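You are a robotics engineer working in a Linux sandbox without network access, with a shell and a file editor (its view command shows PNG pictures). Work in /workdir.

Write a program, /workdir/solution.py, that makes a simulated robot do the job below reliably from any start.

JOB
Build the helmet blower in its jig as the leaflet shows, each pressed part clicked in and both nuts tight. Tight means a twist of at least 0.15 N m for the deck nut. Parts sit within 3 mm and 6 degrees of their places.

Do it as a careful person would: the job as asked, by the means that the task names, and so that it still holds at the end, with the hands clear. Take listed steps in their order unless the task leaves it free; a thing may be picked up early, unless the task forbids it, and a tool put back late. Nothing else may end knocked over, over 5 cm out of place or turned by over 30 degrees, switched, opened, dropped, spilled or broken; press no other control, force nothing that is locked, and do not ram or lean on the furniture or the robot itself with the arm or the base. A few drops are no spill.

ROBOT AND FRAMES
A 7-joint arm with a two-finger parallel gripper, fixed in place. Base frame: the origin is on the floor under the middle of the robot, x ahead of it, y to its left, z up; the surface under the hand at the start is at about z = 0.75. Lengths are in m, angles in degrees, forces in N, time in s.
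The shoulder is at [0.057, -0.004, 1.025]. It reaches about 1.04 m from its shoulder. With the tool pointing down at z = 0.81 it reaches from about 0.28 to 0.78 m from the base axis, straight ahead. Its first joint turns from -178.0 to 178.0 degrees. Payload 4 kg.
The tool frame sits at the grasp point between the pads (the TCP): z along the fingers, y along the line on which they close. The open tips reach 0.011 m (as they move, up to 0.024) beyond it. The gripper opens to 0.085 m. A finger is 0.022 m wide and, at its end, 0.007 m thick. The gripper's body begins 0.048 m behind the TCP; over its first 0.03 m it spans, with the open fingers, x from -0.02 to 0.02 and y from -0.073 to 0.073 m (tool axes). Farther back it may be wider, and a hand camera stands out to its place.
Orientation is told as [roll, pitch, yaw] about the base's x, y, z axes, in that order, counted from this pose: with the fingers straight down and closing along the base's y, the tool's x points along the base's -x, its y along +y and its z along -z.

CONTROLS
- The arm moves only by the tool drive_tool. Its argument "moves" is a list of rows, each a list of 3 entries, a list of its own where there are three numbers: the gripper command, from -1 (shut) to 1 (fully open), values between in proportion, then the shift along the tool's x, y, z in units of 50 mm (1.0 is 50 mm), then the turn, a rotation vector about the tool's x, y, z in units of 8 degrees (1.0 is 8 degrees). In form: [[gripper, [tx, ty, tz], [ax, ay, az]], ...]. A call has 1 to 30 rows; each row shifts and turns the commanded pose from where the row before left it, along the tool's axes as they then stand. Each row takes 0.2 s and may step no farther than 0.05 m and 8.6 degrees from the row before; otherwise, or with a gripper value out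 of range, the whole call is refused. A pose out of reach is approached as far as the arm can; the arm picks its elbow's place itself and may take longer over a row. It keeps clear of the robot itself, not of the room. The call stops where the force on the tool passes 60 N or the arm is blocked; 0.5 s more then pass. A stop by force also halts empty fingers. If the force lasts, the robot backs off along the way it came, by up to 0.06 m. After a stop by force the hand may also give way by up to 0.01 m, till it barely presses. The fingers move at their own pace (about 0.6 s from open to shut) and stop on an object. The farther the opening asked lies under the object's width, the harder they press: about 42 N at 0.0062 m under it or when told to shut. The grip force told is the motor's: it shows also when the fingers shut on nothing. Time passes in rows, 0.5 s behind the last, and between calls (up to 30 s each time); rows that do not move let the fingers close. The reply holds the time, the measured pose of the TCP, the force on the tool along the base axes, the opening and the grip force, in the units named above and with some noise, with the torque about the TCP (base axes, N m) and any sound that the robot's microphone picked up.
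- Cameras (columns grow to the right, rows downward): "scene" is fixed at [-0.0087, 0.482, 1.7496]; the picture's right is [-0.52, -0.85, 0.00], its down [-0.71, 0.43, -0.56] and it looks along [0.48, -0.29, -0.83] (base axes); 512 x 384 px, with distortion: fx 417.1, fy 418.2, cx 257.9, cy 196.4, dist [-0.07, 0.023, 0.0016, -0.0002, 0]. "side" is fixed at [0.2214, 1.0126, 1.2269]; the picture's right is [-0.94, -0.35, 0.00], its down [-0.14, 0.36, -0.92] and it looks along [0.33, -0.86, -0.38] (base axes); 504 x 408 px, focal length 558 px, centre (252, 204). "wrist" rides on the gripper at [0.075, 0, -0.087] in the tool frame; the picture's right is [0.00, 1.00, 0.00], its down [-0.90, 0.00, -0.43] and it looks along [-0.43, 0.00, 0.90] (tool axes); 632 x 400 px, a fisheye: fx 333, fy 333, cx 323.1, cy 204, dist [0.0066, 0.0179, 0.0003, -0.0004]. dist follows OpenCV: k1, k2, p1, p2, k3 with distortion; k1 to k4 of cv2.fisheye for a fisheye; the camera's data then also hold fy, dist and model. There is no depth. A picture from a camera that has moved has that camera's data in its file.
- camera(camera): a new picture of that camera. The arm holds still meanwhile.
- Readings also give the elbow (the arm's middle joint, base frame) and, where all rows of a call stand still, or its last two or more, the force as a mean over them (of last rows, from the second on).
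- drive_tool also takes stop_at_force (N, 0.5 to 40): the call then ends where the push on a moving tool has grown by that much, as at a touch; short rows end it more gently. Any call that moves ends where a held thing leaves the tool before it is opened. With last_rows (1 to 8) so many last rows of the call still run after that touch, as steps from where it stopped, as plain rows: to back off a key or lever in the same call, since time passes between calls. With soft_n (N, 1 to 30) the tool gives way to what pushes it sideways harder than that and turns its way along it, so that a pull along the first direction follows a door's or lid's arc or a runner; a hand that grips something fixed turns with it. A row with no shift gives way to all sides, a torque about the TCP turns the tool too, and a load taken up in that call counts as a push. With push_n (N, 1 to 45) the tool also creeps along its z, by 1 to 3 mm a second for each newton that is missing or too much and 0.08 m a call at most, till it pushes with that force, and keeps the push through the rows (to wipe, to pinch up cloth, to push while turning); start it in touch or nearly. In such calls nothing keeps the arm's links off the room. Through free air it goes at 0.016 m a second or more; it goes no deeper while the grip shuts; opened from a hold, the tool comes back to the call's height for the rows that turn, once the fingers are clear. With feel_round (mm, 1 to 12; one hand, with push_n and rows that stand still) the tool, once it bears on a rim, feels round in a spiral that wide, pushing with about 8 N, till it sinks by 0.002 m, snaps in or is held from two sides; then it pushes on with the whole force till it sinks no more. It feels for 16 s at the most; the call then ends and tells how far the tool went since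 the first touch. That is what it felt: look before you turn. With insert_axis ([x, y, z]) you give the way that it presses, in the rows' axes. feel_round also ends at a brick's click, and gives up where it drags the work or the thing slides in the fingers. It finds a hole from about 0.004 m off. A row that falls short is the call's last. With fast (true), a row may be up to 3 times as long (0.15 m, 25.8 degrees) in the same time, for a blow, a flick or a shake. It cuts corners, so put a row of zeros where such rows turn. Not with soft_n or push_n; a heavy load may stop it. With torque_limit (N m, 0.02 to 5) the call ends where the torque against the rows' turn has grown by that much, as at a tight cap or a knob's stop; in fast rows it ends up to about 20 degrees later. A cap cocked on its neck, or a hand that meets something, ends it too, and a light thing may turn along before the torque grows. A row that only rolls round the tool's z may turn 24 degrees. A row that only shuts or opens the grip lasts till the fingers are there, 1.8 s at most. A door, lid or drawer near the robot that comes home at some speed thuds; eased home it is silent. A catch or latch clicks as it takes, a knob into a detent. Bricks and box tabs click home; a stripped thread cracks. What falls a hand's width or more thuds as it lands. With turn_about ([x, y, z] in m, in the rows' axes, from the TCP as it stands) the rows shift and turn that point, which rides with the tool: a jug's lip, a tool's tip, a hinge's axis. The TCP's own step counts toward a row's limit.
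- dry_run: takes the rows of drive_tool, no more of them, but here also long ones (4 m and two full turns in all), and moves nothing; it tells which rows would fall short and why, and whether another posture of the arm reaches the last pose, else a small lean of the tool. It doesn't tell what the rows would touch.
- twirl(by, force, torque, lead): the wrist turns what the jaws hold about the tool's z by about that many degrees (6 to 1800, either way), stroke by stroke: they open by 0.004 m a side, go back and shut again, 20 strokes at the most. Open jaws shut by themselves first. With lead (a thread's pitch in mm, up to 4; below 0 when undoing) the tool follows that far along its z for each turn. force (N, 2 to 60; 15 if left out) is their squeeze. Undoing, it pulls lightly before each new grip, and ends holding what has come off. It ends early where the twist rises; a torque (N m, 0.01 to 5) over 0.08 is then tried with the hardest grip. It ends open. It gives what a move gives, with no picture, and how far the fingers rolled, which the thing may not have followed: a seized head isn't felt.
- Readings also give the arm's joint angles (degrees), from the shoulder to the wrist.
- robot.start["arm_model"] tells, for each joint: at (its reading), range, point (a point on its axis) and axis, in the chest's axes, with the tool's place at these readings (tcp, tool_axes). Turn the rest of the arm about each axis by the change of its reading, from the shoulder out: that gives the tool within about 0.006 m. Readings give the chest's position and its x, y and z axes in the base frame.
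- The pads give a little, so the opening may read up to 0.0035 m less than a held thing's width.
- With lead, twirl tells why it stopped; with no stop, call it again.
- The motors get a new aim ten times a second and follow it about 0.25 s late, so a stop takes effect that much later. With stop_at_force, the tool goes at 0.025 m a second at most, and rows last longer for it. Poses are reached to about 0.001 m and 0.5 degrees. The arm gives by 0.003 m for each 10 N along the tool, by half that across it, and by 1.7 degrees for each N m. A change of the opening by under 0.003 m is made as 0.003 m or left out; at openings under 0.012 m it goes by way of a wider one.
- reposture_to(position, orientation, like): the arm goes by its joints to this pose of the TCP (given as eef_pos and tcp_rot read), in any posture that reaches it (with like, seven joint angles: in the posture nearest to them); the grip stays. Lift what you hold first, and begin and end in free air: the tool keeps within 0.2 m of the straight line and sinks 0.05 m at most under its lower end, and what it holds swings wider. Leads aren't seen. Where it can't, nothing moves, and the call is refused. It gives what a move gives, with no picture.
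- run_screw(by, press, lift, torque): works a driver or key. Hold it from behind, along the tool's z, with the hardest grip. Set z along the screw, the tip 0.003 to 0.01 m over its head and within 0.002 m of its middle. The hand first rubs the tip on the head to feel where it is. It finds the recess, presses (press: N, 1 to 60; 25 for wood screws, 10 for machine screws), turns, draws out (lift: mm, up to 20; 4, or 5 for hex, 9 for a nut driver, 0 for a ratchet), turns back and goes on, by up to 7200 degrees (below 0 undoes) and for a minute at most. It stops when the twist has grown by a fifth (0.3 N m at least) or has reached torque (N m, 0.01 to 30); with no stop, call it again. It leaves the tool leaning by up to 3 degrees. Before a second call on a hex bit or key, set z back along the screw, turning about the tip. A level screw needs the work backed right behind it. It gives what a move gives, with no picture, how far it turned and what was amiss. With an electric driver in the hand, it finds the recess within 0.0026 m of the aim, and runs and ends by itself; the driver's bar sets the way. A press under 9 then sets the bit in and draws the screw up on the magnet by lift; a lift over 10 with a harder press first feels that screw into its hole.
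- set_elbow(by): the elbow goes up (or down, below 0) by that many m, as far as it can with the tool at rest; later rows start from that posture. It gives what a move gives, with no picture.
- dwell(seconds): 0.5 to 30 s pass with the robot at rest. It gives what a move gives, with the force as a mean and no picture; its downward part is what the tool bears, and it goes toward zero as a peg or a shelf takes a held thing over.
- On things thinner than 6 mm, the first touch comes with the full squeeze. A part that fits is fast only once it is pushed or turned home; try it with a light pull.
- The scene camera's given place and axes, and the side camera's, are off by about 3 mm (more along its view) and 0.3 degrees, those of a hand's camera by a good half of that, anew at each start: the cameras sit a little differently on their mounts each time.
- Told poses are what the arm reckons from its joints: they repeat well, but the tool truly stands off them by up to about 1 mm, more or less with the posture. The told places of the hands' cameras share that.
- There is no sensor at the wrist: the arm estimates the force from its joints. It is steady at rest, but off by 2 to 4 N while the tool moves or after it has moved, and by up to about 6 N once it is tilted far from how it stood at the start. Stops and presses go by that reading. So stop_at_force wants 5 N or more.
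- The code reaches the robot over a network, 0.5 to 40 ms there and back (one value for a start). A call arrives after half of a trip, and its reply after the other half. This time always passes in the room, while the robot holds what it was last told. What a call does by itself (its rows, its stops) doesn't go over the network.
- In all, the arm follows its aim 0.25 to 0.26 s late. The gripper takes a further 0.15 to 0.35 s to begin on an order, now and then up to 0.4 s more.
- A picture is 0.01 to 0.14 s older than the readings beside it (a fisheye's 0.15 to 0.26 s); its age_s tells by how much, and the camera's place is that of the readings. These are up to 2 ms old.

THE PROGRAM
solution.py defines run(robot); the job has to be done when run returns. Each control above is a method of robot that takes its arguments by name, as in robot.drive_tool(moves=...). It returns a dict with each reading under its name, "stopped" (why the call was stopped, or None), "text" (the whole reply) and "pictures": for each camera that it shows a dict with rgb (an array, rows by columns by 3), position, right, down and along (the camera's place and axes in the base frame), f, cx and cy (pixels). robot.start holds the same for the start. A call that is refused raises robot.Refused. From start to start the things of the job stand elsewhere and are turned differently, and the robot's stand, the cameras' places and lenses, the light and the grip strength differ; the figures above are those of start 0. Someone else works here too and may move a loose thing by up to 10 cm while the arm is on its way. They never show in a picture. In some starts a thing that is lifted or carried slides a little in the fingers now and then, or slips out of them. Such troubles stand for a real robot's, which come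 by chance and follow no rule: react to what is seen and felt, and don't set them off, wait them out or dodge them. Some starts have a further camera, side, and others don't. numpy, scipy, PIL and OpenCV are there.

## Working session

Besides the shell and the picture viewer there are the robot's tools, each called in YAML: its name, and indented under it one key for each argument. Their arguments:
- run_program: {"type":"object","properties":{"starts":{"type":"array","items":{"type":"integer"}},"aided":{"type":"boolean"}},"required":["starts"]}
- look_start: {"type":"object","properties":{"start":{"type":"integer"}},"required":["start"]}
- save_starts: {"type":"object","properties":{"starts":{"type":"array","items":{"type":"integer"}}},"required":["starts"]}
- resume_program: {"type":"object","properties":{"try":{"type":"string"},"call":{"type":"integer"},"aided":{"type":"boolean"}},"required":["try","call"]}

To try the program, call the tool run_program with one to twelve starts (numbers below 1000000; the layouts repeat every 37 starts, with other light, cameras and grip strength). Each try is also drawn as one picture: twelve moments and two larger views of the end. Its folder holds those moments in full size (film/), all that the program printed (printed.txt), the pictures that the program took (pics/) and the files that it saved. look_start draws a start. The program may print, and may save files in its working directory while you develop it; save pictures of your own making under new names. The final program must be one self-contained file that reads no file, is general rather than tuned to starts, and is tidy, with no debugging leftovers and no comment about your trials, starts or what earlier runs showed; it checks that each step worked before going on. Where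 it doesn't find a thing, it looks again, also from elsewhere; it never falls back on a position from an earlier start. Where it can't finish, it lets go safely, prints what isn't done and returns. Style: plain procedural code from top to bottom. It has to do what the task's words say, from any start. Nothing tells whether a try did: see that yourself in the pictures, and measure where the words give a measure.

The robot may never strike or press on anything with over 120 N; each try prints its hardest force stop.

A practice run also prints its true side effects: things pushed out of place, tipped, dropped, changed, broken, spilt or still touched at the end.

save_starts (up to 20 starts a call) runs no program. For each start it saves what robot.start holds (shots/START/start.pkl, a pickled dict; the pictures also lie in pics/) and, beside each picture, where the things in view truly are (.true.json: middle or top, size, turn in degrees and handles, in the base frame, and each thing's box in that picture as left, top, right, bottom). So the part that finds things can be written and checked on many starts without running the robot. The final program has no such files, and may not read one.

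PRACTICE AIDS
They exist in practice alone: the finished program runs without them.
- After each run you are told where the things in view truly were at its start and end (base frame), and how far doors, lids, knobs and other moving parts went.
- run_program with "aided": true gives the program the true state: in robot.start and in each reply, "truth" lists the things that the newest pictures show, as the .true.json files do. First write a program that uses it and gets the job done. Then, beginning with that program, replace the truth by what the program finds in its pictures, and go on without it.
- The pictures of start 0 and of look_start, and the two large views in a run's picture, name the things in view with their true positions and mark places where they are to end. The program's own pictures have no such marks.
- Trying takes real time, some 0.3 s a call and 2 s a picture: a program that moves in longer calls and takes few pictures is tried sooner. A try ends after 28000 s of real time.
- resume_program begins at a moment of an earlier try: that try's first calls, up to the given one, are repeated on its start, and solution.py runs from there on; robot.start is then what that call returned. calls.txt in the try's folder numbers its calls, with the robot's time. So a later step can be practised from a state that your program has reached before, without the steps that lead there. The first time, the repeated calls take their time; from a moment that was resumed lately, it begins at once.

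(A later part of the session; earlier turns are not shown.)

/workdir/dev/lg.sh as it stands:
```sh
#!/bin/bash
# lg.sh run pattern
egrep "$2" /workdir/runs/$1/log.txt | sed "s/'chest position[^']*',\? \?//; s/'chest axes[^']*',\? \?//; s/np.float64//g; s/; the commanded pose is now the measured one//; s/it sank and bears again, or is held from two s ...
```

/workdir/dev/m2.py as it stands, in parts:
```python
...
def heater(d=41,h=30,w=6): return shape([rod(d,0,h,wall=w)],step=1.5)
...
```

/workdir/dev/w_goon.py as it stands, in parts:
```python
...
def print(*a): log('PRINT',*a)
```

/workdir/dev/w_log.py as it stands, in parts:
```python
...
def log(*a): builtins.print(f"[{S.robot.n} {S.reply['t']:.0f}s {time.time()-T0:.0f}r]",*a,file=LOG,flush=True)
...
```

```bash
cd /workdir && cp -r src src_012 && cat > dev/ins.py <<'EOF'
import sys,re,glob,collections
by=collections.defaultdict(list)
for d in sorted(glob.glob(f'/workdir/runs/{sys.argv[1]}_start*')):
    cur=None; s=''
    def flush():
        if cur and s: by[cur.split()[-1] if not cur.startswith('prop') else 'prop'].append(d.split('start')[-1]+':'+s)
    for l in open(d+'/log.txt'):
        w=l.split()
        if len(w)<4: continue
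        ck='!' if l.split(' T(')[0].split(' T?')[0].strip().endswith('True') else ''
        if w[3]=='CHECKPOINT': flush(); cur=' '.join(w[4:]); s=''
        elif w[3]=='entered': s+=' e'+w[4]+ck
        elif w[3]=='leaned': s+=' l'+w[4]+ck
        elif w[3]=='felt': s+=' f'+w[4]+('' if 'sank' in l else '~')+ck
        elif w[3]=='pressed': s+=' p'+w[5]+ck
        elif w[3]=='poked': s+=' k'+w[4]+'@'+w[5]+('!' if 'heard' in l else '')
        elif w[3]=='TROUBLE' and 'X' not in s[-2:]: s+=' X'
    flush()
for k,v in by.items():
    if len(sys.argv)==2 or k in sys.argv[2:]: print(k.upper(),' | '.join(v))
EOF
python3 dev/ins.py 012; grep -H "TROUBLE\|STUCK\|MISSED\|not found \['\|PRINT The\| miss " runs/012_*/log.txt | grep -v "PRINT The.*\(filter\|deck\|heater\)" | sed 's/runs.012_start//; s/.log.txt//' | cut -c1-170
```

```text
MOTOR 44: e1.3 p1.0 k28@-1.5! | 51: X | 53: e1.4 p1.0 k28@-0.2! | 54: e6.9 l2.8 p1.0 p1.0 k28@0.0! | 55: e1.3 p-0.0! | 57: e7.9 l7.8 f1.7 p0.2! | 58: e1.4 p1.2 k28@-0.4! | 60: e1.5 p1.3 k28@0.2! | 61: e1.4 p1.3 k28@-0.8! | 62: e1.7 p1.2 k28@-0.4! | 64: e7.8 l7.3 f1.5 p0.0! | 65: e1.3 p0.8 k28@-0.3!
FAN 44: e11.0 l11.0 f3.9 p3.7 k28@-1.6! | 51: e-2.7 k28@-23.3 k40@-24.2 X | 53: e9.9 l5.4 p0.6 p-0.5! | 54: e10.2 l5.9 p0.7 p0.5 k28@0.0! | 55: e10.8 l10.7 f0.5 p0.2 k28@-0.8! | 57: e10.2 l5.4 p0.7 p0.5 k28@-0.7! | 58: e11.1 l11.1 f0.1 p-0.2 k28@-0.7! | 60: e10.6 l10.6 f1.0 p0.7 k28@-0.1! | 61: e10.1 l5.3 p0.5 p0.3 k28@-1.0! | 62: e1.3 p0.4 k28@-0.6! | 64: e10.2 l6.2 p0.5 p0.3 k28@-0.9! | 65: e11.2 l11.1 f1.1 p0.8 k28@-0.4!
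FILTER 44: e0.1 p-0.1 k28@-1.4 k40@-1.4 | 44: e12.0 l11.8 f0.3 p-0.3 k28@-1.8 k40@-1.9 | 51: X e-0.4 p-0.7 k28@-0.1 k40@-0.2 | 51: e12.3 l11.9 f0.3 p-0.0 k28@-0.2 k40@-0.2 | 53: e0.2 p0.0 k28@-0.5 k40@-0.5 | 53: e0.1 p-0.2 k28@-0.6 k40@-0.7 | 54: e-0.1 p-0.2 k28@-0.2 k40@-0.1 | 54: e0.0 p-0.1 k28@-0.1 k40@-0.1 | 55: e-0.1 p-0.3 k28@-0.9 k40@-0.7 | 55: e-0.3 p-0.6 k28@-0.8 k40@-0.9 | 57: e2.6 p1.9 k28@-0.9 k40@-0.9 | 57: e12.2 l12.0 f0.2 p0.1 k28@-0.8 k40@-0.8 | 58: e11.2 l10.7 f0.3~ p0.0 k28@-0.6 k40@-0.6 | 58: e13.1 l12.6 f1.7~ p1.6 k28@-0.4 k40@-0.3 | 60: e11.8 l7.6 p1.2 p1.0 k28@0.0 k40@0.0 | 60: e-0.2 p-0.4 k28@0.2 k40@-0.0 | 61: e12.3 l12.1 f1.2 p1.0 k28@-0.6 k40@-0.8 | 61: e12.4 l8.4 p1.3 p0.9 k28@-0.6 k40@-0.7 | 62: e11.1 l6.6 p-0.2 p-0.3 k28@-0.8 k40@-0.7 | 62: e16.0 l11.4 f4.7~ p4.6 k28@-0.5 k40@-0.5 | 64: e0.2 p-0.3 k28@-1.0 k40@-0.9 | 64: e10.6 l6.2 p-0.3 p-0.5 k28@-0.9 k40@-0.9 | 65: e0.1 p-0.1 k28@-0.3 k40@-0.3 | 65: e0.3 p-0.1 k28@-0.4 k40@-0.4
TIMER 44: e13.1 l13.0 f7.9~ p5.1! | 51: e7.6 l5.8 p3.2 p-0.4! | 53: e6.1 p3.3 p-0.4! | 54: e5.8 p3.7 p3.2 k28@-0.2! | 55: e5.8 p3.1 p-0.4! | 57: e6.2 p0.5! | 58: e5.9 p3.5 p2.7 k28@-0.6! | 60: e6.4 p3.9 p0.1! | 61: e6.4 p4.0 p3.2 k28@-1.0! | 62: e7.0 l5.9 p0.4! | 64: e7.8 l5.7 p2.7 p-0.6! | 65: e6.2 p3.0 p-0.2!
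CUTOUT 44: e7.9 l7.8 f1.0 p-0.5! | 51: e6.5 l1.6 p0.6 p-0.4! | 53: e7.0 l7.0 f1.1 p-0.3! | 54: e8.0 l7.9 f1.4 p0.9 k28@0.3! | 55: e7.9 l7.9 f1.2 p-0.2! | 57: e7.4 l7.3 f1.4 p0.2! | 58: e8.0 l7.9 f0.2 p-0.0 k28@-0.8 k40@-0.7 X e6.9 l2.4 p1.0 p0.1! | 60: e7.3 l7.2 f1.2 p-0.3! | 61: e8.1 l8.1 f0.3 p0.2 k28@-1.0 k40@-1.0 X e7.2 l7.1 f1.1 p0.7 k28@-0.6! | 62: e1.4 p0.1! | 64: e7.2 l7.1 f1.0 p-0.3! | 65: e1.2 p0.0!
DECK 44: e14.5 l13.8 f7.8 p7.4 k28@5.9 k40@6.7 X e-1.4 p-4.6 k28@-1.4 k40@-18.7 X e0.2 p-0.0 k28@-1.6 k40@-3.1 X e0.3 p0.0 k28@-1.7 k40@-2.5 | 51: X e0.5 p0.4 k28@-2.7 k40@-0.6 | 53: e0.2 p0.1 k28@-0.2 k40@-0.1 | 54: e0.0 p-0.1 k28@-0.3 k40@-0.1 | 55: e-0.0 p-0.5 k28@-1.1 k40@-1.0 | 57: e-0.1 p-0.2 k28@-0.5 k40@-1.0 | 58: e-0.1 p-0.2 k28@-1.2 k40@-0.3 | 60: e12.3 p4.2 p-0.1 p-0.1 k28@0.2 k40@-0.5 | 61: e13.7 l9.6 p0.8 p0.4 k28@-1.2 k40@-0.6 | 62: e0.0 p-1.0 p-1.9 k28@-0.7 k40@-0.5 | 64: e0.4 p0.4 k28@-0.7 k40@-0.7 | 65: e0.0 p-0.1 k28@-0.8 k40@-1.0
NUT 44: e10.1 l10.0 f3.6~ k10@-1.7 | 44: e8.2 l8.1 f6.0~ k10@-1.7 | 51: e6.9 X | 53: e6.0 k10@-0.8 | 53: e5.8 k10@-0.7 | 54: e5.8 k10@-0.3 | 54: e4.4 k10@-0.4 | 55: e6.1 k10@-1.1 | 55: e5.4 k10@-1.1 | 57: e5.6 k10@-1.2 | 57: e6.1 k10@-1.1 | 58: e10.1 l8.6 f4.1~ k10@-1.0 | 58: e6.1 k10@-1.1 | 60: e9.6 l9.6 f4.8~ k10@-0.4 | 60: e5.5 k10@-0.1 | 61: e5.4 k10@-1.0 | 61: e6.1 k10@-1.0 | 62: e5.5 k10@-1.0 | 62: e5.5 k10@-1.0 | 64: e9.9 l9.8 f5.4~ k10@-1.2 | 64: e9.8 l5.8 k10@-1.2 | 65: e5.9 k10@-0.7 | 65: e6.1 k10@-0.4
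WHEEL 44: e2.3 p0.6! | 51: e9.0 l9.0 f0.7 p-1.5! | 53: e10.9 l10.9 f2.4 p0.7! | 54: e9.9 l9.8 f1.2 p0.7 k28@-0.1! | 55: e1.3 p-0.4! | 57: e1.1 p-0.5! | 58: e9.9 l9.9 f1.5 p0.7 k28@-0.5! | 60: e1.3 p1.0 k28@-0.1! | 61: e9.2 l4.3 p0.9 p0.7 k28@-0.7! | 62: e1.1 p-0.4! | 64: e1.2 p0.8 k28@-0.9! | 65: e8.8 l4.5 p0.7 p-0.7!
RING 44: e15.3 l15.3 f0.1 p-0.1 k28@-1.9 k40@-1.3 | 51: e-0.1 p-0.2 k28@-0.1 k40@0.1 | 53: e15.7 l15.6 f0.4~ p0.3 k28@-0.1 k40@-0.6 | 54: e-0.0 p-0.0 k28@-0.5 k40@-0.2 | 55: e-0.2 p-0.3 k28@-1.1 k40@-1.0 | 57: e-0.4 p-0.5 k28@-0.8 k40@-0.7 | 58: e-0.0 p-0.1 k28@-0.4 k40@-0.9 | 60: e14.5 l10.5 p1.6 p0.1 p0.0 k28@-0.6 k40@-0.1 | 61: e14.7 l14.6 f-0.7 p-1.8 p-1.8 k28@-1.4 k40@-0.7 | 62: e0.1 p0.0 k28@-1.1 k40@-1.0 | 64: e0.6 p0.3 k28@-1.2 k40@-0.8 | 65: e16.5 l15.8 f1.1~ p1.1 k28@-0.2 k40@-0.3
DUCT 44: e16.2 l16.1 f2.6 p2.1 k28@-1.0! | 51: e14.9 l14.8 f1.0 p-0.0 p-0.1 k28@0.3! | 53: e15.0 l14.9 f1.8 p1.0 k28@-0.0! | 54: e1.4 p1.1 k28@0.5! | 55: e0.8 p0.3 k28@-0.7! | 57: e14.9 l14.8 f1.3~ p1.1 k28@-0.5! | 58: e14.8 l14.7 f1.0~ p0.8 k28@-0.3! | 60: e15.1 l15.0 f0.9~ p0.8 k28@0.6! | 61: e14.6 l14.6 f1.1 p0.6 k28@-1.4! | 62: e1.5 p1.2 k28@-0.9! | 64: e1.5 p0.6 k28@-0.3! | 65: e1.3 p0.5 k28@-0.7!
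GUARD 44: e8.2 l8.1 f2.8 p1.8 p1.8 k28@-3.5! | 51: e7.6 l7.4 f0.5 p-0.0 k28@-1.9! | 53: e1.4 p0.9 k28@-2.6! | 54: e7.9 l7.8 f1.7 p1.1 k28@-2.0! | 55: e1.2 p0.9 k28@-3.1! | 57: e1.0 p0.7 k28@-2.9! | 58: e7.7 l7.6 f1.4 p0.9 k28@-2.5! | 60: e1.1 p1.0 k28@-2.1! | 61: e7.3 l7.2 f6.2~ p4.6 p3.2 p2.8 k28@3.3 k40@3.0 X e1.4 p1.1 k28@-2.9! | 62: e2.2 p1.8 k28@-2.4! | 64: e0.9 p0.6 k28@-2.8! | 65: e7.7 l7.6 f1.2 p0.9 k28@-2.2!
PROP 44: e1.7 p1.0 k28@-1.8! | 44: e1.6 p0.9 k28@-1.6! | 44: e1.7 p0.2! | 44: e1.3 p0.1! | 51: e1.6 p0.2! | 51: e1.1 p0.6 | 51: e10.0 l10.0 f6.6~ p6.2 k28@-22.6 k40@-31.4 X e10.1 l10.0 f6.6~ p6.5 k28@-23.4 k40@-31.1 X e1.4 p0.1! | 51: e1.4 p0.2! | 53: e9.9 l9.9 f1.0 p-0.5! | 53: e1.4 p-0.1! | 53: e1.4 p0.1! | 53: e1.3 p0.2! | 54: e1.1 p0.9 k28@-0.9! | 54: e1.0 p0.7 k28@-0.6! | 54: e1.5 p1.0 k28@-0.5! | 54: e1.1 p0.9 k28@-0.5! | 55: e0.9 p0.3 k28@-1.1! | 55: e0.8 p-0.2! | 55: e1.4 p-0.1! | 55: e1.5 p0.1! | 57: e-0.0 p-0.4 k28@-1.0! | 57: e1.0 p0.8 k28@-1.1! | 57: e1.0 p-0.2! | 57: e3.7 p2.6! | 58: e9.6 l5.1 p1.2 p1.0 k28@-0.9! | 58: e8.9 l4.6 p1.1 p0.9 k28@-0.8! | 58: e1.2 p-0.1! | 58: e1.6 p0.1! | 60: e1.0 p0.8 k28@-0.1! | 60: e1.2 p0.9 k28@-0.3! | 60: e1.7 p1.0 k28@-0.1! | 60: e0.7 p0.3 k28@-0.2! | 61: e8.7 l4.7 p1.4 p1.3 k28@-1.0! | 61: e0.9 p0.5 k28@-0.8! | 61: e2.3 p1.8 k28@-1.0! | 61: e0.7 p0.5 k28@-1.3! | 62: e8.9 l4.4 p0.9 p0.5 k28@-1.0! | 62: e1.0 p-0.6! | 62: e0.7 p-0.5! | 62: e0.9 p-0.4! | 64: e1.4 p0.2! | 64: e1.3 p-0.2! | 64: e1.5 p0.2! | 64: e9.9 l5.8 p1.1 p-0.0! | 65: e1.4 p0.7 k28@-0.5! | 65: e1.5 p0.1! | 65: e1.5 p0.1! | 65: e1.3 p0.2!
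44:[14 24s 54r] miss [-1.2 0.1 -1.0 -0.1 0.2 0.0] [1.4, -0.6, 0.7]
44:[239 474s 1432r] miss [-1.8 -2.0 0.4 0.3 -0.6 0.6] [-0.4, -1.6, -1.9]
44:[313 617s 1864r] miss [0.3 0.1 3.1 -0.1 0.2 0.3] [1.7, -0.8, -2.0]
44:[314 618s 1865r] TROUBLE the deck does not sit right None
44:[345 671s 2030r] TROUBLE the deck does not sit right None
44:[373 716s 2143r] miss [0.0 -0.4 2.3 0.1 0.1 -0.0] [-0.1, -0.8, -2.1]
44:[378 726s 2164r] TROUBLE the deck does not sit right None
44:[406 772s 2273r] miss [-0.5 0.0 2.1 -0.4 0.2 -0.0] [1.2, -2.6, -2.1]
44:[435 833s 2416r] miss [1.9 -2.5 -1.6 0.5 0.2 0.2] [1.5, -1.4, -1.4]
44:[536 1039s 2911r] miss [-4.4 0.1 0.6 0.1 -0.3 0.7] [1.1, -2.0, -2.3]
44:[666 1277s 3493r] miss [-0.1 -0.3 1.7 0.0 0.1 -0.1] [-0.6, -2.1, -1.9]
44:[790 1507s 3873r] miss [3.0 0.5 0.9 0.2 1.0 0.1] [-0.2, -1.2, -1.5]
44:[815 1551s 3939r] miss [1.4 1.1 1.4 -0.3 0.1 0.3] [2.5, -0.4, -0.2]
51:[4 15s 25r] miss [-1.3 -1.1 -0.9 0.4 -0.0 -0.4] [-1.1, -1.4, -0.2]
51:[28 38s 106r] miss [-1.3 0.1 0.8 -0.1 0.0 -0.1] [0.8, -1.3, -1.4]
51:[54 116s 430r] TROUBLE the arm did not get where it was sent stopped in row 8: the held thing left the tool; the commanded pose is now the measured one
51:[116 197s 626r] STUCK the motor can not be found
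51:[146 269s 762r] TROUBLE the fan does not sit right None
51:[213 354s 1020r] STUCK the fan can not be found
51:[228 393s 1106r] miss [0.0 1.1 -8.3 0.4 -0.0 0.1] [-2.7, 0.3, 19.0]
51:[228 393s 1106r] TROUBLE the arm did not get where it was sent None
51:[231 396s 1119r] miss [-0.0 -1.4 8.3 -0.4 -0.1 0.2] [-1.0, 0.7, -2.8]
51:[234 402s 1130r] miss [-1.4 -0.5 0.3 0.3 0.1 -0.3] [0.2, 0.7, 0.3]
51:[279 487s 1322r] miss [-3.0 2.6 -12.3 -0.1 0.1 0.4] [-1.8, -0.8, 24.3]
51:[279 487s 1322r] TROUBLE the arm did not get where it was sent None
51:[282 491s 1336r] miss [2.9 -3.1 12.4 -0.1 0.0 -0.5] [-0.4, -1.2, 0.0]
51:[285 498s 1354r] miss [-1.3 0.9 -0.6 -0.2 0.1 -0.0] [-1.8, 0.4, -0.1]
51:[353 627s 1690r] miss [-0.2 -0.2 1.5 0.3 0.0 0.0] [0.5, 0.6, -0.1]
51:[440 783s 2062r] TROUBLE the arm did not get where it was sent stopped in row 4: the held thing left the tool; the commanded pose is now the measured one
51:[462 816s 2127r] TROUBLE the arm did not get where it was sent stopped in row 3: the held thing left the tool; the commanded pose is now the measured one
51:[498 878s 2268r] miss [-0.0 -0.2 -1.6 0.0 0.0 0.2] [-1.1, 0.3, 0.5]
51:[529 928s 2341r] miss [0.2 5.3 -8.9 -1.2 -0.1 0.2] [1.2, -0.2, 16.7]
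51:[529 928s 2341r] TROUBLE the hand can not get round the right nut None
51:[532 931s 2349r] miss [0.4 -3.1 9.2 1.2 0.1 -0.1] [0.6, -1.2, -2.3]
51:[539 939s 2358r] miss [-0.6 3.9 -8.8 -1.3 -0.2 0.0] [1.9, 0.4, 16.8]
51:[539 939s 2358r] TROUBLE the hand can not get round the right nut None
51:[542 942s 2366r] miss [0.8 -2.9 8.4 1.2 0.1 -0.1] [-0.2, -0.2, -0.2]
51:[549 950s 2377r] miss [-0.1 4.7 -8.9 -1.2 -0.1 -0.1] [1.7, 2.3, 16.4]
51:[549 950s 2377r] TROUBLE the hand can not get round the right nut None
51:[552 953s 2382r] miss [0.1 -3.9 9.1 1.2 0.1 0.0] [-0.7, 0.1, 0.0]
51:[559 960s 2392r] miss [-0.0 5.2 -8.5 -1.2 -0.1 0.0] [1.9, 1.8, 15.0]
51:[559 960s 2392r] TROUBLE the hand can not get round the right nut None
51:[562 964s 2397r] miss [0.1 -3.2 8.2 1.1 0.1 0.0] [0.2, -1.3, -0.1]
51:[569 971s 2407r] miss [-0.2 4.4 -8.8 -1.1 -0.0 0.0] [2.1, 2.2, 16.1]
51:[569 971s 2407r] TROUBLE the hand can not get round the right nut None
51:[572 975s 2414r] miss [0.1 -3.5 8.6 1.2 0.1 0.0] [0.4, 0.6, -0.4]
51:[579 982s 2424r] miss [-0.2 4.6 -8.0 -1.0 -0.2 0.2] [1.5, 1.6, 15.1]
51:[579 982s 2424r] TROUBLE the hand can not get round the right nut None
51:[582 986s 2431r] miss [0.1 -3.6 8.0 1.0 0.1 -0.1] [0.0, -0.3, -1.1]
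51:[589 993s 2441r] miss [-0.9 5.1 -8.5 -1.5 -0.1 0.1] [3.7, 2.6, 15.3]
51:[589 993s 2441r] TROUBLE the hand can not get round the right nut None
51:[592 997s 2448r] miss [1.2 -4.2 8.6 1.5 0.2 -0.3] [-0.9, -0.3, -0.5]
51:[599 1004s 2458r] miss [-0.2 4.4 -8.3 -1.1 -0.1 0.1] [4.2, 2.3, 12.8]
51:[599 1004s 2458r] TROUBLE the hand can not get round the right nut None
51:[602 1008s 2465r] miss [-0.1 -3.4 8.1 1.2 -0.0 0.0] [-0.6, -0.1, -0.7]
51:[670 1136s 2642r] TROUBLE the right nut is not between the fingers None
51:[685 1162s 2665r] TROUBLE the right nut is not between the fingers None
51:[700 1187s 2688r] TROUBLE the right nut is not between the fingers None
51:[715 1213s 2715r] TROUBLE the right nut is not between the fingers None
51:[730 1240s 2741r] TROUBLE the right nut is not between the fingers None
51:[745 1265s 2767r] TROUBLE the right nut is not between the fingers None
51:[760 1291s 2798r] TROUBLE the right nut is not between the fingers None
51:[775 1316s 2837r] TROUBLE the right nut is not between the fingers None
51:[790 1341s 2867r] TROUBLE the right nut is not between the fingers None
51:[796 1353s 2880r] STUCK the right nut does not come tight on the deck
51:[816 1388s 2948r] MISSED motor 0.16 (-165.0,134.9,6.6 yaw89.6 tilt83.7) T(167.6,188.1,-10.3 z[0.757, 0.793] tilt90 yaw-22.0)
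51:[816 1388s 2948r] MISSED motor 0.23 (-165.0,134.9,6.6 yaw89.6 tilt83.7) T(167.6,188.1,-10.3 z[0.757, 0.793] tilt90 yaw-22.0)
51:[865 1457s 3087r] miss [-0.4 -0.1 -1.6 -0.1 0.1 -0.1] [-0.2, 1.0, -1.0]
51:[883 1474s 3128r] miss [1.0 1.2 0.2 -0.0 -0.1 0.1] [-0.9, -0.4, -0.4]
51:[885 1475s 3141r] STUCK the motor can not be found
51:[941 1590s 3374r] miss [0.0 -0.2 2.0 -0.0 -0.1 -0.2] [-0.8, -0.6, 0.3]
51:[1025 1741s 3636r] miss [-0.4 -0.7 -1.3 0.1 0.0 0.2] [-1.3, 0.3, -0.4]
51:[1048 1775s 3684r] MISSED left nut 0.17 (-124.3,175.5,-5.6 yaw0.1 tilt2.2) T(148.4,149.5,-71.7 z[0.814, 0.843] tilt90 yaw144.0)
51:[1089 1868s 3839r] miss [-1.1 -1.1 -0.4 -0.0 0.1 1.0] [-0.4, -0.4, -0.1]
51:[1098 1887s 3857r] TROUBLE the prop 3 does not sit right None
51:[1168 2025s 4092r] miss [-0.6 -1.6 -0.4 0.4 -0.3 0.5] [-0.5, 1.2, 1.2]
51:[1177 2043s 4114r] TROUBLE the prop 3 does not sit right None
51:[1204 2090s 4199r] TROUBLE the arm did not get where it was sent stopped in row 4: the held thing left the tool; the commanded pose is now the measured one
53:[471 899s 2676r] miss [-1.4 -0.5 -0.4 -0.1 0.0 1.0] [-0.7, -0.3, -2.1]
53:[510 972s 2823r] miss [0.7 -0.1 1.4 0.0 -0.1 0.2] [-0.9, -0.3, 0.1]
53:[605 1139s 3175r] miss [-1.4 -0.9 0.7 0.0 -0.3 0.1] [-1.1, 0.1, -0.5]
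54:[544 1050s 2815r] miss [-0.1 0.3 1.6 -0.0 -0.1 -0.1] [-0.3, -1.5, -2.1]
54:[571 1101s 2915r] miss [0.0 0.3 1.8 -0.0 -0.1 -0.1] [0.6, -0.8, -2.4]
54:[603 1163s 3058r] miss [1.5 2.0 0.5 -0.1 0.1 0.1] [0.6, -0.3, -0.6]
54:[653 1248s 3227r] miss [1.6 -0.3 0.3 0.0 0.8 -0.1] [-0.7, 0.0, -2.8]
55:[149 283s 866r] miss [0.5 1.4 0.5 -0.0 0.1 0.3] [-2.2, -1.7, -0.6]
55:[454 866s 2486r] miss [-1.1 0.7 -1.1 -0.0 -0.1 -0.1] [1.3, -2.8, -1.7]
55:[519 979s 2699r] miss [-0.2 -0.3 1.9 -0.1 0.0 -0.0] [1.4, -2.0, 1.2]
55:[575 1081s 2883r] miss [-0.9 1.0 1.0 0.2 0.2 0.1] [1.2, -3.0, -0.4]
55:[627 1168s 3039r] miss [0.4 -0.4 1.4 -0.0 -0.0 0.1] [2.1, -1.4, 0.5]
55:[636 1184s 3075r] miss [1.0 1.3 -0.1 0.1 -0.2 0.1] [0.2, -3.3, -1.1]
57:[277 555s 1648r] miss [1.2 0.9 -0.6 -0.1 0.0 0.1] [-0.5, -2.0, -0.7]
57:[287 573s 1699r] miss [-0.5 0.2 2.2 0.1 -0.0 -0.0] [0.2, -0.7, -0.7]
57:[553 1083s 2995r] miss [-0.7 -1.7 0.5 0.2 -0.5 1.0] [-0.7, -0.5, -1.2]
58:[14 22s 56r] miss [-1.5 -0.3 0.6 -0.1 0.1 0.0] [0.7, 0.8, 0.1]
58:[30 42s 114r] miss [0.1 -0.4 -1.5 0.2 -0.1 -0.0] [0.5, 0.1, 1.5]
58:[135 276s 816r] miss [1.1 2.8 1.2 -0.6 -0.0 -0.7] [-0.7, 0.7, 0.3]
58:[169 350s 1073r] miss [2.3 2.2 0.6 -0.1 0.1 0.6] [-2.0, 1.5, 0.2]
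58:[266 533s 1559r] TROUBLE the cutout does not click in this way up None
58:[383 750s 2059r] miss [-0.4 -0.8 3.4 -0.0 -0.2 -0.1] [-0.4, 0.3, 1.7]
58:[408 805s 2211r] miss [-0.2 0.5 0.2 -0.0 -0.0 1.0] [-1.0, 1.1, 1.4]
58:[635 1236s 3187r] miss [0.1 -0.5 1.5 0.0 0.0 0.1] [-0.8, 0.7, 1.4]
58:[663 1301s 3343r] miss [-1.8 -0.7 1.3 0.2 -0.6 -0.0] [-0.3, 1.3, 0.4]
58:[697 1367s 3457r] miss [1.0 -0.2 1.0 -0.0 1.0 0.0] [-1.1, 0.3, 2.2]
58:[726 1416s 3532r] miss [2.1 0.2 0.6 0.2 0.8 -0.3] [0.0, 0.5, 1.3]
58:[755 1462s 3599r] miss [1.7 0.7 1.1 -0.2 0.7 -0.1] [0.5, 2.0, 0.4]
60:[277 523s 1510r] miss [0.3 -0.0 2.0 0.1 0.1 -0.2] [-0.6, -0.8, -1.3]
60:[321 615s 1801r] miss [-0.8 -6.3 0.3 0.5 0.0 -0.6] [1.4, -1.4, -1.7]
60:[590 1133s 3077r] miss [-0.4 -1.1 1.3 0.1 0.0 -0.9] [0.0, -1.7, -0.7]
60:[596 1144s 3095r] miss [1.2 0.1 3.3 0.0 0.5 -0.0] [0.3, -0.4, -0.2]
60:[640 1225s 3252r] miss [0.7 2.0 2.0 -0.7 0.3 0.1] [0.4, -0.9, 0.1]
60:[665 1267s 3338r] miss [1.6 -0.4 0.8 -0.2 0.8 -0.1] [-0.5, -1.2, 0.0]
60:[692 1312s 3419r] miss [1.8 -0.7 0.9 0.1 0.9 -0.1] [-0.3, -0.5, -0.3]
61:[22 27s 76r] miss [0.6 -1.1 1.1 -0.2 0.1 0.0] [-0.9, -0.6, 0.1]
61:[201 379s 1093r] miss [-0.8 -0.5 1.3 -0.2 -0.1 -0.0] [0.2, -0.4, 0.2]
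61:[288 540s 1550r] TROUBLE the cutout does not click in this way up None
61:[396 732s 2073r] miss [0.7 -1.6 2.8 -0.3 0.6 -0.0] [-0.3, -0.4, 0.2]
61:[606 1129s 3014r] miss [-0.0 -0.0 1.7 -0.1 -0.3 -0.2] [-1.0, 0.8, 0.4]
61:[681 1265s 3310r] miss [0.2 0.1 1.6 -0.1 0.2 -0.2] [-1.3, 0.2, 0.7]
61:[737 1377s 3569r] miss [-3.3 0.3 1.9 -1.1 -0.6 1.1] [-0.9, 0.6, 0.0]
61:[746 1395s 3597r] TROUBLE the guard does not sit right None
61:[776 1443s 3676r] miss [2.0 2.6 0.2 -0.5 0.3 0.1] [-0.4, 0.6, 0.0]
61:[828 1529s 3820r] miss [1.5 -0.2 0.9 0.0 0.9 -0.2] [-1.4, -0.4, -0.3]
62:[144 285s 863r] miss [-2.4 0.0 -0.3 0.2 -0.3 -0.9] [2.0, 0.7, 0.4]
62:[242 463s 1344r] miss [0.0 0.4 3.4 -0.0 -0.2 -0.3] [0.8, 1.8, -0.3]
64:[192 373s 1045r] miss [-0.2 -0.1 -1.8 0.1 0.0 0.0] [0.2, -0.2, 0.2]
64:[254 473s 1359r] miss [-0.2 0.2 1.7 -0.0 -0.1 -0.0] [0.0, -1.0, -0.2]
64:[283 535s 1572r] miss [-2.3 -2.3 0.0 -0.1 -0.6 0.1] [-0.4, -1.6, 0.1]
64:[565 1054s 2832r] miss [0.4 -0.3 1.6 0.0 0.0 -0.2] [-0.2, -0.3, 0.2]
65:[267 516s 1435r] miss [0.1 0.5 3.6 -0.0 0.1 0.3] [-0.9, -0.5, 0.3]
65:[519 984s 2677r] miss [-1.0 -1.7 1.0 0.4 -0.3 -0.4] [-1.0, 1.1, -0.5]
```

View /workdir/runs/012_start44/film.png

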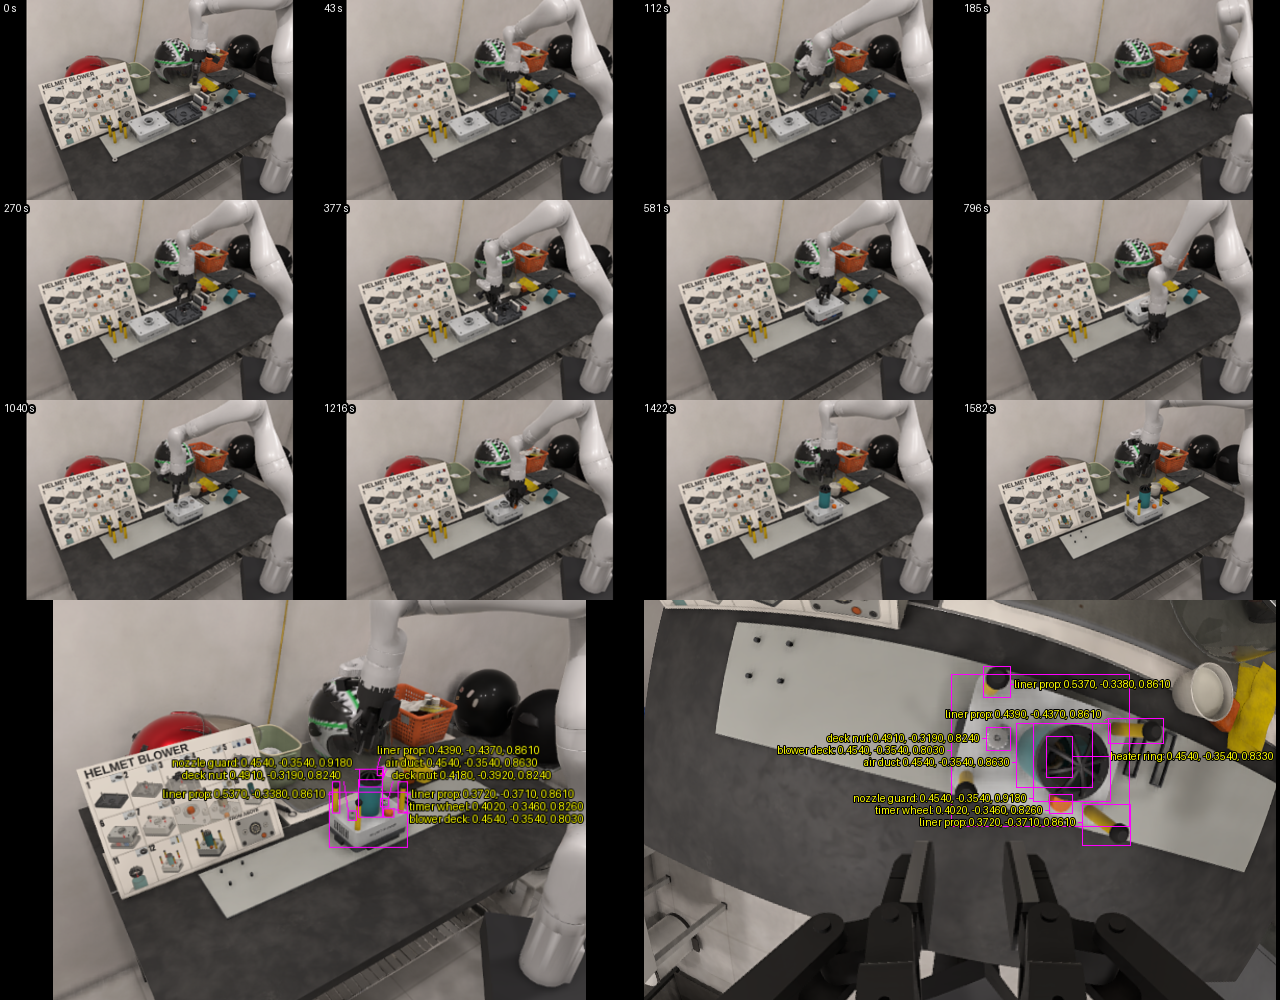

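```bash
cd /workdir
dev/lg.sh 012_start51 "plan |TROUBLE|grip |hover|inspect|find |put " 200 | sed -n '1,16p'; echo ...; dev/lg.sh 012_start51 "^\[(4[2-9][0-9]|5[0-2][0-9]) " 190 | grep -v "miss\|PRINT"; grep -n "left the tool" runs/012_start51/calls_full.txt | cut -c1-150
```

```text
[42 60s 250r] find deck 0.67/0.55(-212.6,-1.2,0.5 yaw0.2 tilt0.4)
[42 60s 256r] find duct 0.69/0.55(320.2,42.2,1.0 yaw-0.0 tilt0.2)
[42 60s 266r] find prop 0.59/0.52(-388.7,6.3,0.2 yaw-0.0 tilt0.8) 0.53/0.49(-332.9,5.8,0.4 yaw-0.0 tilt1.0) 0.40/0.44(-332.8,56.2,0.6 yaw-0.0 tilt1.4) 0.37/0.44(-389.9,55.9,0.4 yaw0.0 tilt0.3) 0.23/0.
[42 60s 288r] find filter 0.52/0.61(136.8,40.4,1.2 yaw0.3 tilt1.8) 0.51/0.60(181.1,40.3,1.0 yaw0.3 tilt0.9)
[42 60s 291r] find heater 0.64/0.57(240.4,41.9,1.3 yaw-0.0 tilt0.2)
[42 60s 294r] find guard 0.51/0.52(405.7,42.7,0.2 yaw0.7 tilt1.0)
[42 60s 296r] find fan 0.26/0.56(196.9,-60.4,0.6 yaw14.1 tilt2.1)
[42 60s 306r] find timer 0.64/0.63(455.0,-22.9,10.4 yaw-172.9 tilt90.9)
[42 60s 311r] find cutout 0.72/0.70(307.4,-76.3,7.5 yaw116.7 tilt89.0)
[42 60s 315r] find wheel 0.79/0.62(388.8,-75.8,1.0 yaw0.0 tilt0.8)
[42 60s 344r] find motor 0.46/0.47(140.8,-43.2,0.1 yaw0.0 tilt1.7) 0.33/0.32 0.30/0.26 0.29/0.21 0.28/0.33 0.27/0.17 0.26/0.26 0.26/0.22 0.25/0.27 0.24/0.24
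[42 60s 348r] find nut 0.72/0.57(-280.4,-96.0,-5.8 yaw-0.1 tilt3.1) 0.64/0.67(-448.2,-74.2,-2.1 yaw0.6 tilt17.0)
[47 101s 402r] inspect motor 0.34 (140.7,-44.7,0.6 yaw0.0 tilt2.3) moved [-0.1 -1.5 0.5 0.3 1.0 -0.0] T(-0.1,-0.1,0.1 z[0.756, 0.798] tilt0 yaw-90.0)
[47 101s 404r] plan motor HOME c1.2 w30 tipz11.5 m5/5 lean2/0 wrist39/21
[49 108s 415r] hover 0.53 [-0.8 0.9 -0.0 0.0 -0.0 -0.1] T(0.9,0.8,0.1 z[0.756, 0.798] tilt0 yaw-90.0)
[52 112s 424r] grip 29.6 of 29.6 25.7 [-0.3 0.2 -0.5 0.1 0.1 0.2]
...
[420 751s 1987r] host 0.57 [0.7 0.1 0.0 0.0 -0.0 -0.0]
[421 752s 1989r] lined [0.6 -0.2 0.0 0.1 -0.0 -0.0] T(1.6,-0.5,-0.2 z[0.774, 0.802] tilt0 yaw90.0)
[422 754s 1995r] entered 6.5 of 8.0 [-0.0 0.1 -6.5 0.2 -0.0 -0.0] [-0.4, -0.1, 0.0] False T(1.0,-0.7,-0.8 z[0.767, 0.795] tilt0 yaw90.0)
[423 755s 2000r] leaned 1.6 [-1.0, 0.4, 1.0] False
[424 757s 2008r] pressed 0 0.6 [0.2 0.4 -0.6 -0.0 -0.0 0.1] [-4.5, -0.4, 17.1] False T(1.2,-1.1,-0.7 z[0.761, 0.789] tilt0 yaw90.0)
[425 758s 2012r] pressed 0 -0.4 [-0.1 0.5 0.4 0.1 -0.0 -0.0] [-4.9, -1.1, 19.0] True T(0.9,-0.2,-0.7 z[0.76, 0.788] tilt0 yaw90.0)
[428 762s 2023r] CHECKPOINT deck
[433 770s 2039r] measure 0.34(-212.4,-3.1,0.8 yaw0.4 tilt0.5) 0.51(-213.1,-2.0,0.0 yaw0.0 tilt0.0)
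[433 770s 2039r] measure 0.33(-212.4,-3.0,0.8 yaw-179.6 tilt0.5) 0.50(-213.1,-2.0,0.0 yaw-180.0 tilt0.0)
[433 770s 2039r] inspect deck 0.51 (-213.1,-2.0,0.0 yaw0.0 tilt0.0) moved [-0.5 -0.8 -0.5 -0.1 -0.4 -0.2] T(1.6,0.7,0.4 z[0.756, 0.815] tilt0 yaw-90.0)
[433 770s 2040r] plan deck HOME c1.4 w50 tipz46.0 m5/5 lean0/0 wrist-17/6
[435 776s 2049r] hover 0.77 [0.4 0.2 0.0 0.0 -0.0 0.0] T(1.8,0.3,0.4 z[0.756, 0.815] tilt0 yaw-90.0)
[438 780s 2056r] grip 48.3 of 50.0 27.5 [-0.1 0.8 0.1 0.1 0.3 0.2]
[440 783s 2062r] TROUBLE the arm did not get where it was sent stopped in row 4: the held thing left the tool
[450 793s 2086r] find deck 0.67/0.68(-212.1,-1.6,1.0 yaw0.2 tilt0.1)
[450 793s 2086r] find fan 0.23/0.10 0.19/0.08 0.18/0.15 0.17/0.12 0.17/0.23 0.16/0.22 0.15/0.18 0.15/0.15 0.15/0.07 0.14/0.12
[450 793s 2087r] find fan 0.23/0.26 0.20/0.18 0.18/0.19 0.17/0.13 0.17/0.18 0.17/0.17 0.17/0.11 0.17/0.13 0.16/0.12 0.16/0.13
[455 804s 2105r] measure 0.44(-213.1,-3.0,0.3 yaw0.4 tilt0.2) 0.46(-213.3,-2.8,0.0 yaw0.7 tilt0.0)
[455 804s 2105r] measure 0.42(-213.1,-3.0,0.3 yaw-179.6 tilt0.2) 0.46(-213.2,-2.7,0.0 yaw-179.3 tilt0.0)
[455 804s 2105r] inspect deck 0.46 (-213.3,-2.8,0.0 yaw0.7 tilt0.0) moved [-1.1 -1.2 -0.9 -0.0 -0.1 0.5] T(1.7,0.9,0.4 z[0.756, 0.815] tilt0 yaw-90.0)
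[455 804s 2106r] plan deck HOME c1.4 w50 tipz46.0 m5/5 lean0/0 wrist-16/6
[457 810s 2115r] hover 0.75 [0.6 0.3 0.0 0.0 -0.0 -0.4] T(2.0,0.3,0.4 z[0.756, 0.815] tilt0 yaw-90.0)
[460 814s 2122r] grip 48.3 of 50.0 28.2 [0.4 -0.2 -0.3 -0.3 0.0 -0.1]
[462 816s 2127r] TROUBLE the arm did not get where it was sent stopped in row 3: the held thing left the tool
[472 826s 2155r] find deck 0.68/0.51(-214.3,-3.0,0.8 yaw0.1 tilt0.3) 0.27/0.16 0.25/0.15 0.25/0.17 0.25/0.18 0.25/0.16 0.21/0.14 0.17/0.13 0.17/0.11 0.17/0.13
[472 826s 2156r] find fan 0.16/0.13 0.15/0.18 0.15/0.08 0.15/0.12 0.14/0.16 0.14/0.14 0.14/0.15 0.14/0.11 0.13/0.08 0.13/0.06
[472 826s 2157r] find fan 0.19/0.23 0.19/0.11 0.18/0.20 0.17/0.11 0.17/0.21 0.16/0.13 0.16/0.12 0.16/0.17 0.16/0.14 0.15/0.13
[477 840s 2176r] measure 0.41(-214.8,-4.5,0.2 yaw0.3 tilt0.1) 0.45(-215.0,-4.7,0.0 yaw0.4 tilt0.0)
[477 840s 2176r] measure 0.40(-214.8,-4.5,0.2 yaw-179.6 tilt0.1) 0.44(-215.0,-4.6,0.0 yaw-179.6 tilt0.0)
[477 840s 2176r] inspect deck 0.45 (-215.0,-4.7,0.0 yaw0.4 tilt0.0) moved [-0.7 -1.7 -0.8 0.2 -0.3 0.3] T(-0.1,0.7,0.4 z[0.756, 0.815] tilt0 yaw-90.0)
[477 840s 2177r] plan deck HOME c1.4 w50 tipz46.0 m5/5 lean0/0 wrist-17/6
[479 846s 2188r] hover 0.76 [0.7 1.3 0.0 0.0 -0.0 -0.2] T(1.2,-0.0,0.4 z[0.756, 0.815] tilt0 yaw-90.0)
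[482 850s 2196r] grip 48.3 of 50.0 24.1 [0.3 0.1 0.4 0.0 0.2 -0.0]
[487 858s 2217r] host 0.4 [0.1 -0.2 -0.0 -0.0 -0.0 -0.1]
[488 859s 2218r] lined [0.2 -0.3 0.0 -0.0 -0.1 0.1] T(1.5,-0.2,-0.1 z[0.793, 0.852] tilt0 yaw-90.0)
[489 863s 2230r] entered 0.5 of 14.0 [0.3 0.3 -0.5 -0.0 -0.0 0.1] [0.1, 0.8, -0.1] False T(1.8,-0.7,0.8 z[0.774, 0.833] tilt0 yaw-90.0)
[490 864s 2239r] pressed 0 0.4 [0.6 0.2 -0.4 -0.0 -0.0 0.1] [-5.4, -1.5, 18.9] False T(1.0,-0.6,0.7 z[0.774, 0.833] tilt0 yaw-90.0)
[496 876s 2266r] poked 28 -2.7 [-0.0 0.3 2.7 -0.0 -0.1 -0.3] [1.0, 0.9, 1.3] True False [] T(1.1,-0.6,0.4 z[0.774, 0.833] tilt0 yaw-90.0)
[502 886s 2280r] poked 40 -0.6 [0.2 -0.3 0.6 -0.1 0.0 -0.5] [-2.0, -0.9, 6.0] True False [] T(0.1,-0.6,0.4 z[0.774, 0.833] tilt0 yaw-90.0)
[503 887s 2282r] CHECKPOINT right nut
[508 895s 2293r] measure 0.45(-280.0,-98.2,-5.8 yaw-0.1 tilt0.9) 0.45(-280.6,-97.3,-6.0 yaw-0.1 tilt0.0)
[508 895s 2293r] inspect right nut 0.45 (-280.6,-97.3,-6.0 yaw-0.1 tilt0.0) moved [-0.2 -1.3 -0.1 -3.1 0.0 -0.0] T(1.9,1.1,-0.1 z[0.75, 0.762] tilt0 yaw162.0)
[508 895s 2294r] plan right nut HOME c2.4 w22 tipz4.0 m5/5 lean0/0 wrist-44/42
[510 902s 2301r] hover 0.46 [1.2 0.2 -0.0 0.0 0.0 0.0] T(2.0,-0.1,-0.1 z[0.75, 0.762] tilt0 yaw162.0)
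[513 905s 2308r] grip 20.3 of 22.0 24.2 [-0.1 -0.3 -1.4 0.1 0.2 0.1]
[518 912s 2322r] host 0.75 [-1.3 1.1 0.0 -0.0 0.0 0.1]
[519 913s 2323r] lined [0.8 -0.0 0.0 0.1 -0.0 -0.3] T(0.9,0.5,-2.9 z[0.836, 0.848] tilt0 yaw-157.0)
[520 915s 2326r] entered 6.9 of 9.0 [0.9 0.0 -6.9 0.1 -0.0 -0.3] [-0.5, -1.0, 1.6] False T(1.0,0.5,-3.2 z[0.828, 0.84] tilt0 yaw-157.0)
[529 928s 2341r] TROUBLE the hand can not get round the right nut None
54:54 drive_tool {'moves': 11} 115.5 [0.5232, 0.0689, 0.8999] [0.1, -0.2, -150.5] [-0.7, -0.4, -0.1] [0.08, -0.13, -0.12] 0.02 0.0 [-3.0, 31.5, -17.3,
440:440 drive_tool {'moves': 11} 782.9 [0.5236, 0.2518, 0.9333] [-0.1, 0.2, -165.5] [0.7, -0.1, 0.1] [-0.07, -0.05, -0.15] 0.0387 0.1 [12.2, 38.0, -28
462:462 drive_tool {'moves': 11} 816.3 [0.5228, 0.2834, 0.9254] [-0.2, -0.1, -165.2] [0.5, 0.0, -0.4] [0.0, -0.01, -0.12] 0.0408 0.0 [10.9, 43.2, -39.
503:503 drive_tool {'moves': 3} 886.7 [0.5242, 0.0694, 0.8567] [0.1, 0.0, -161.4] [0.8, 0.2, 0.1] [-0.1, 0.07, -0.19] 0.0408 0.1 [-16.4, 40.5, -39.8, 
1204:1204 drive_tool {'moves': 23} 2090.4 [0.3823, -0.0527, 0.8281] [14.2, 34.3, 128.4] [-1.2, 2.2, -1.4] [-0.27, -0.14, -0.02] 0.004 0.0 [66.0, 46.5,
```

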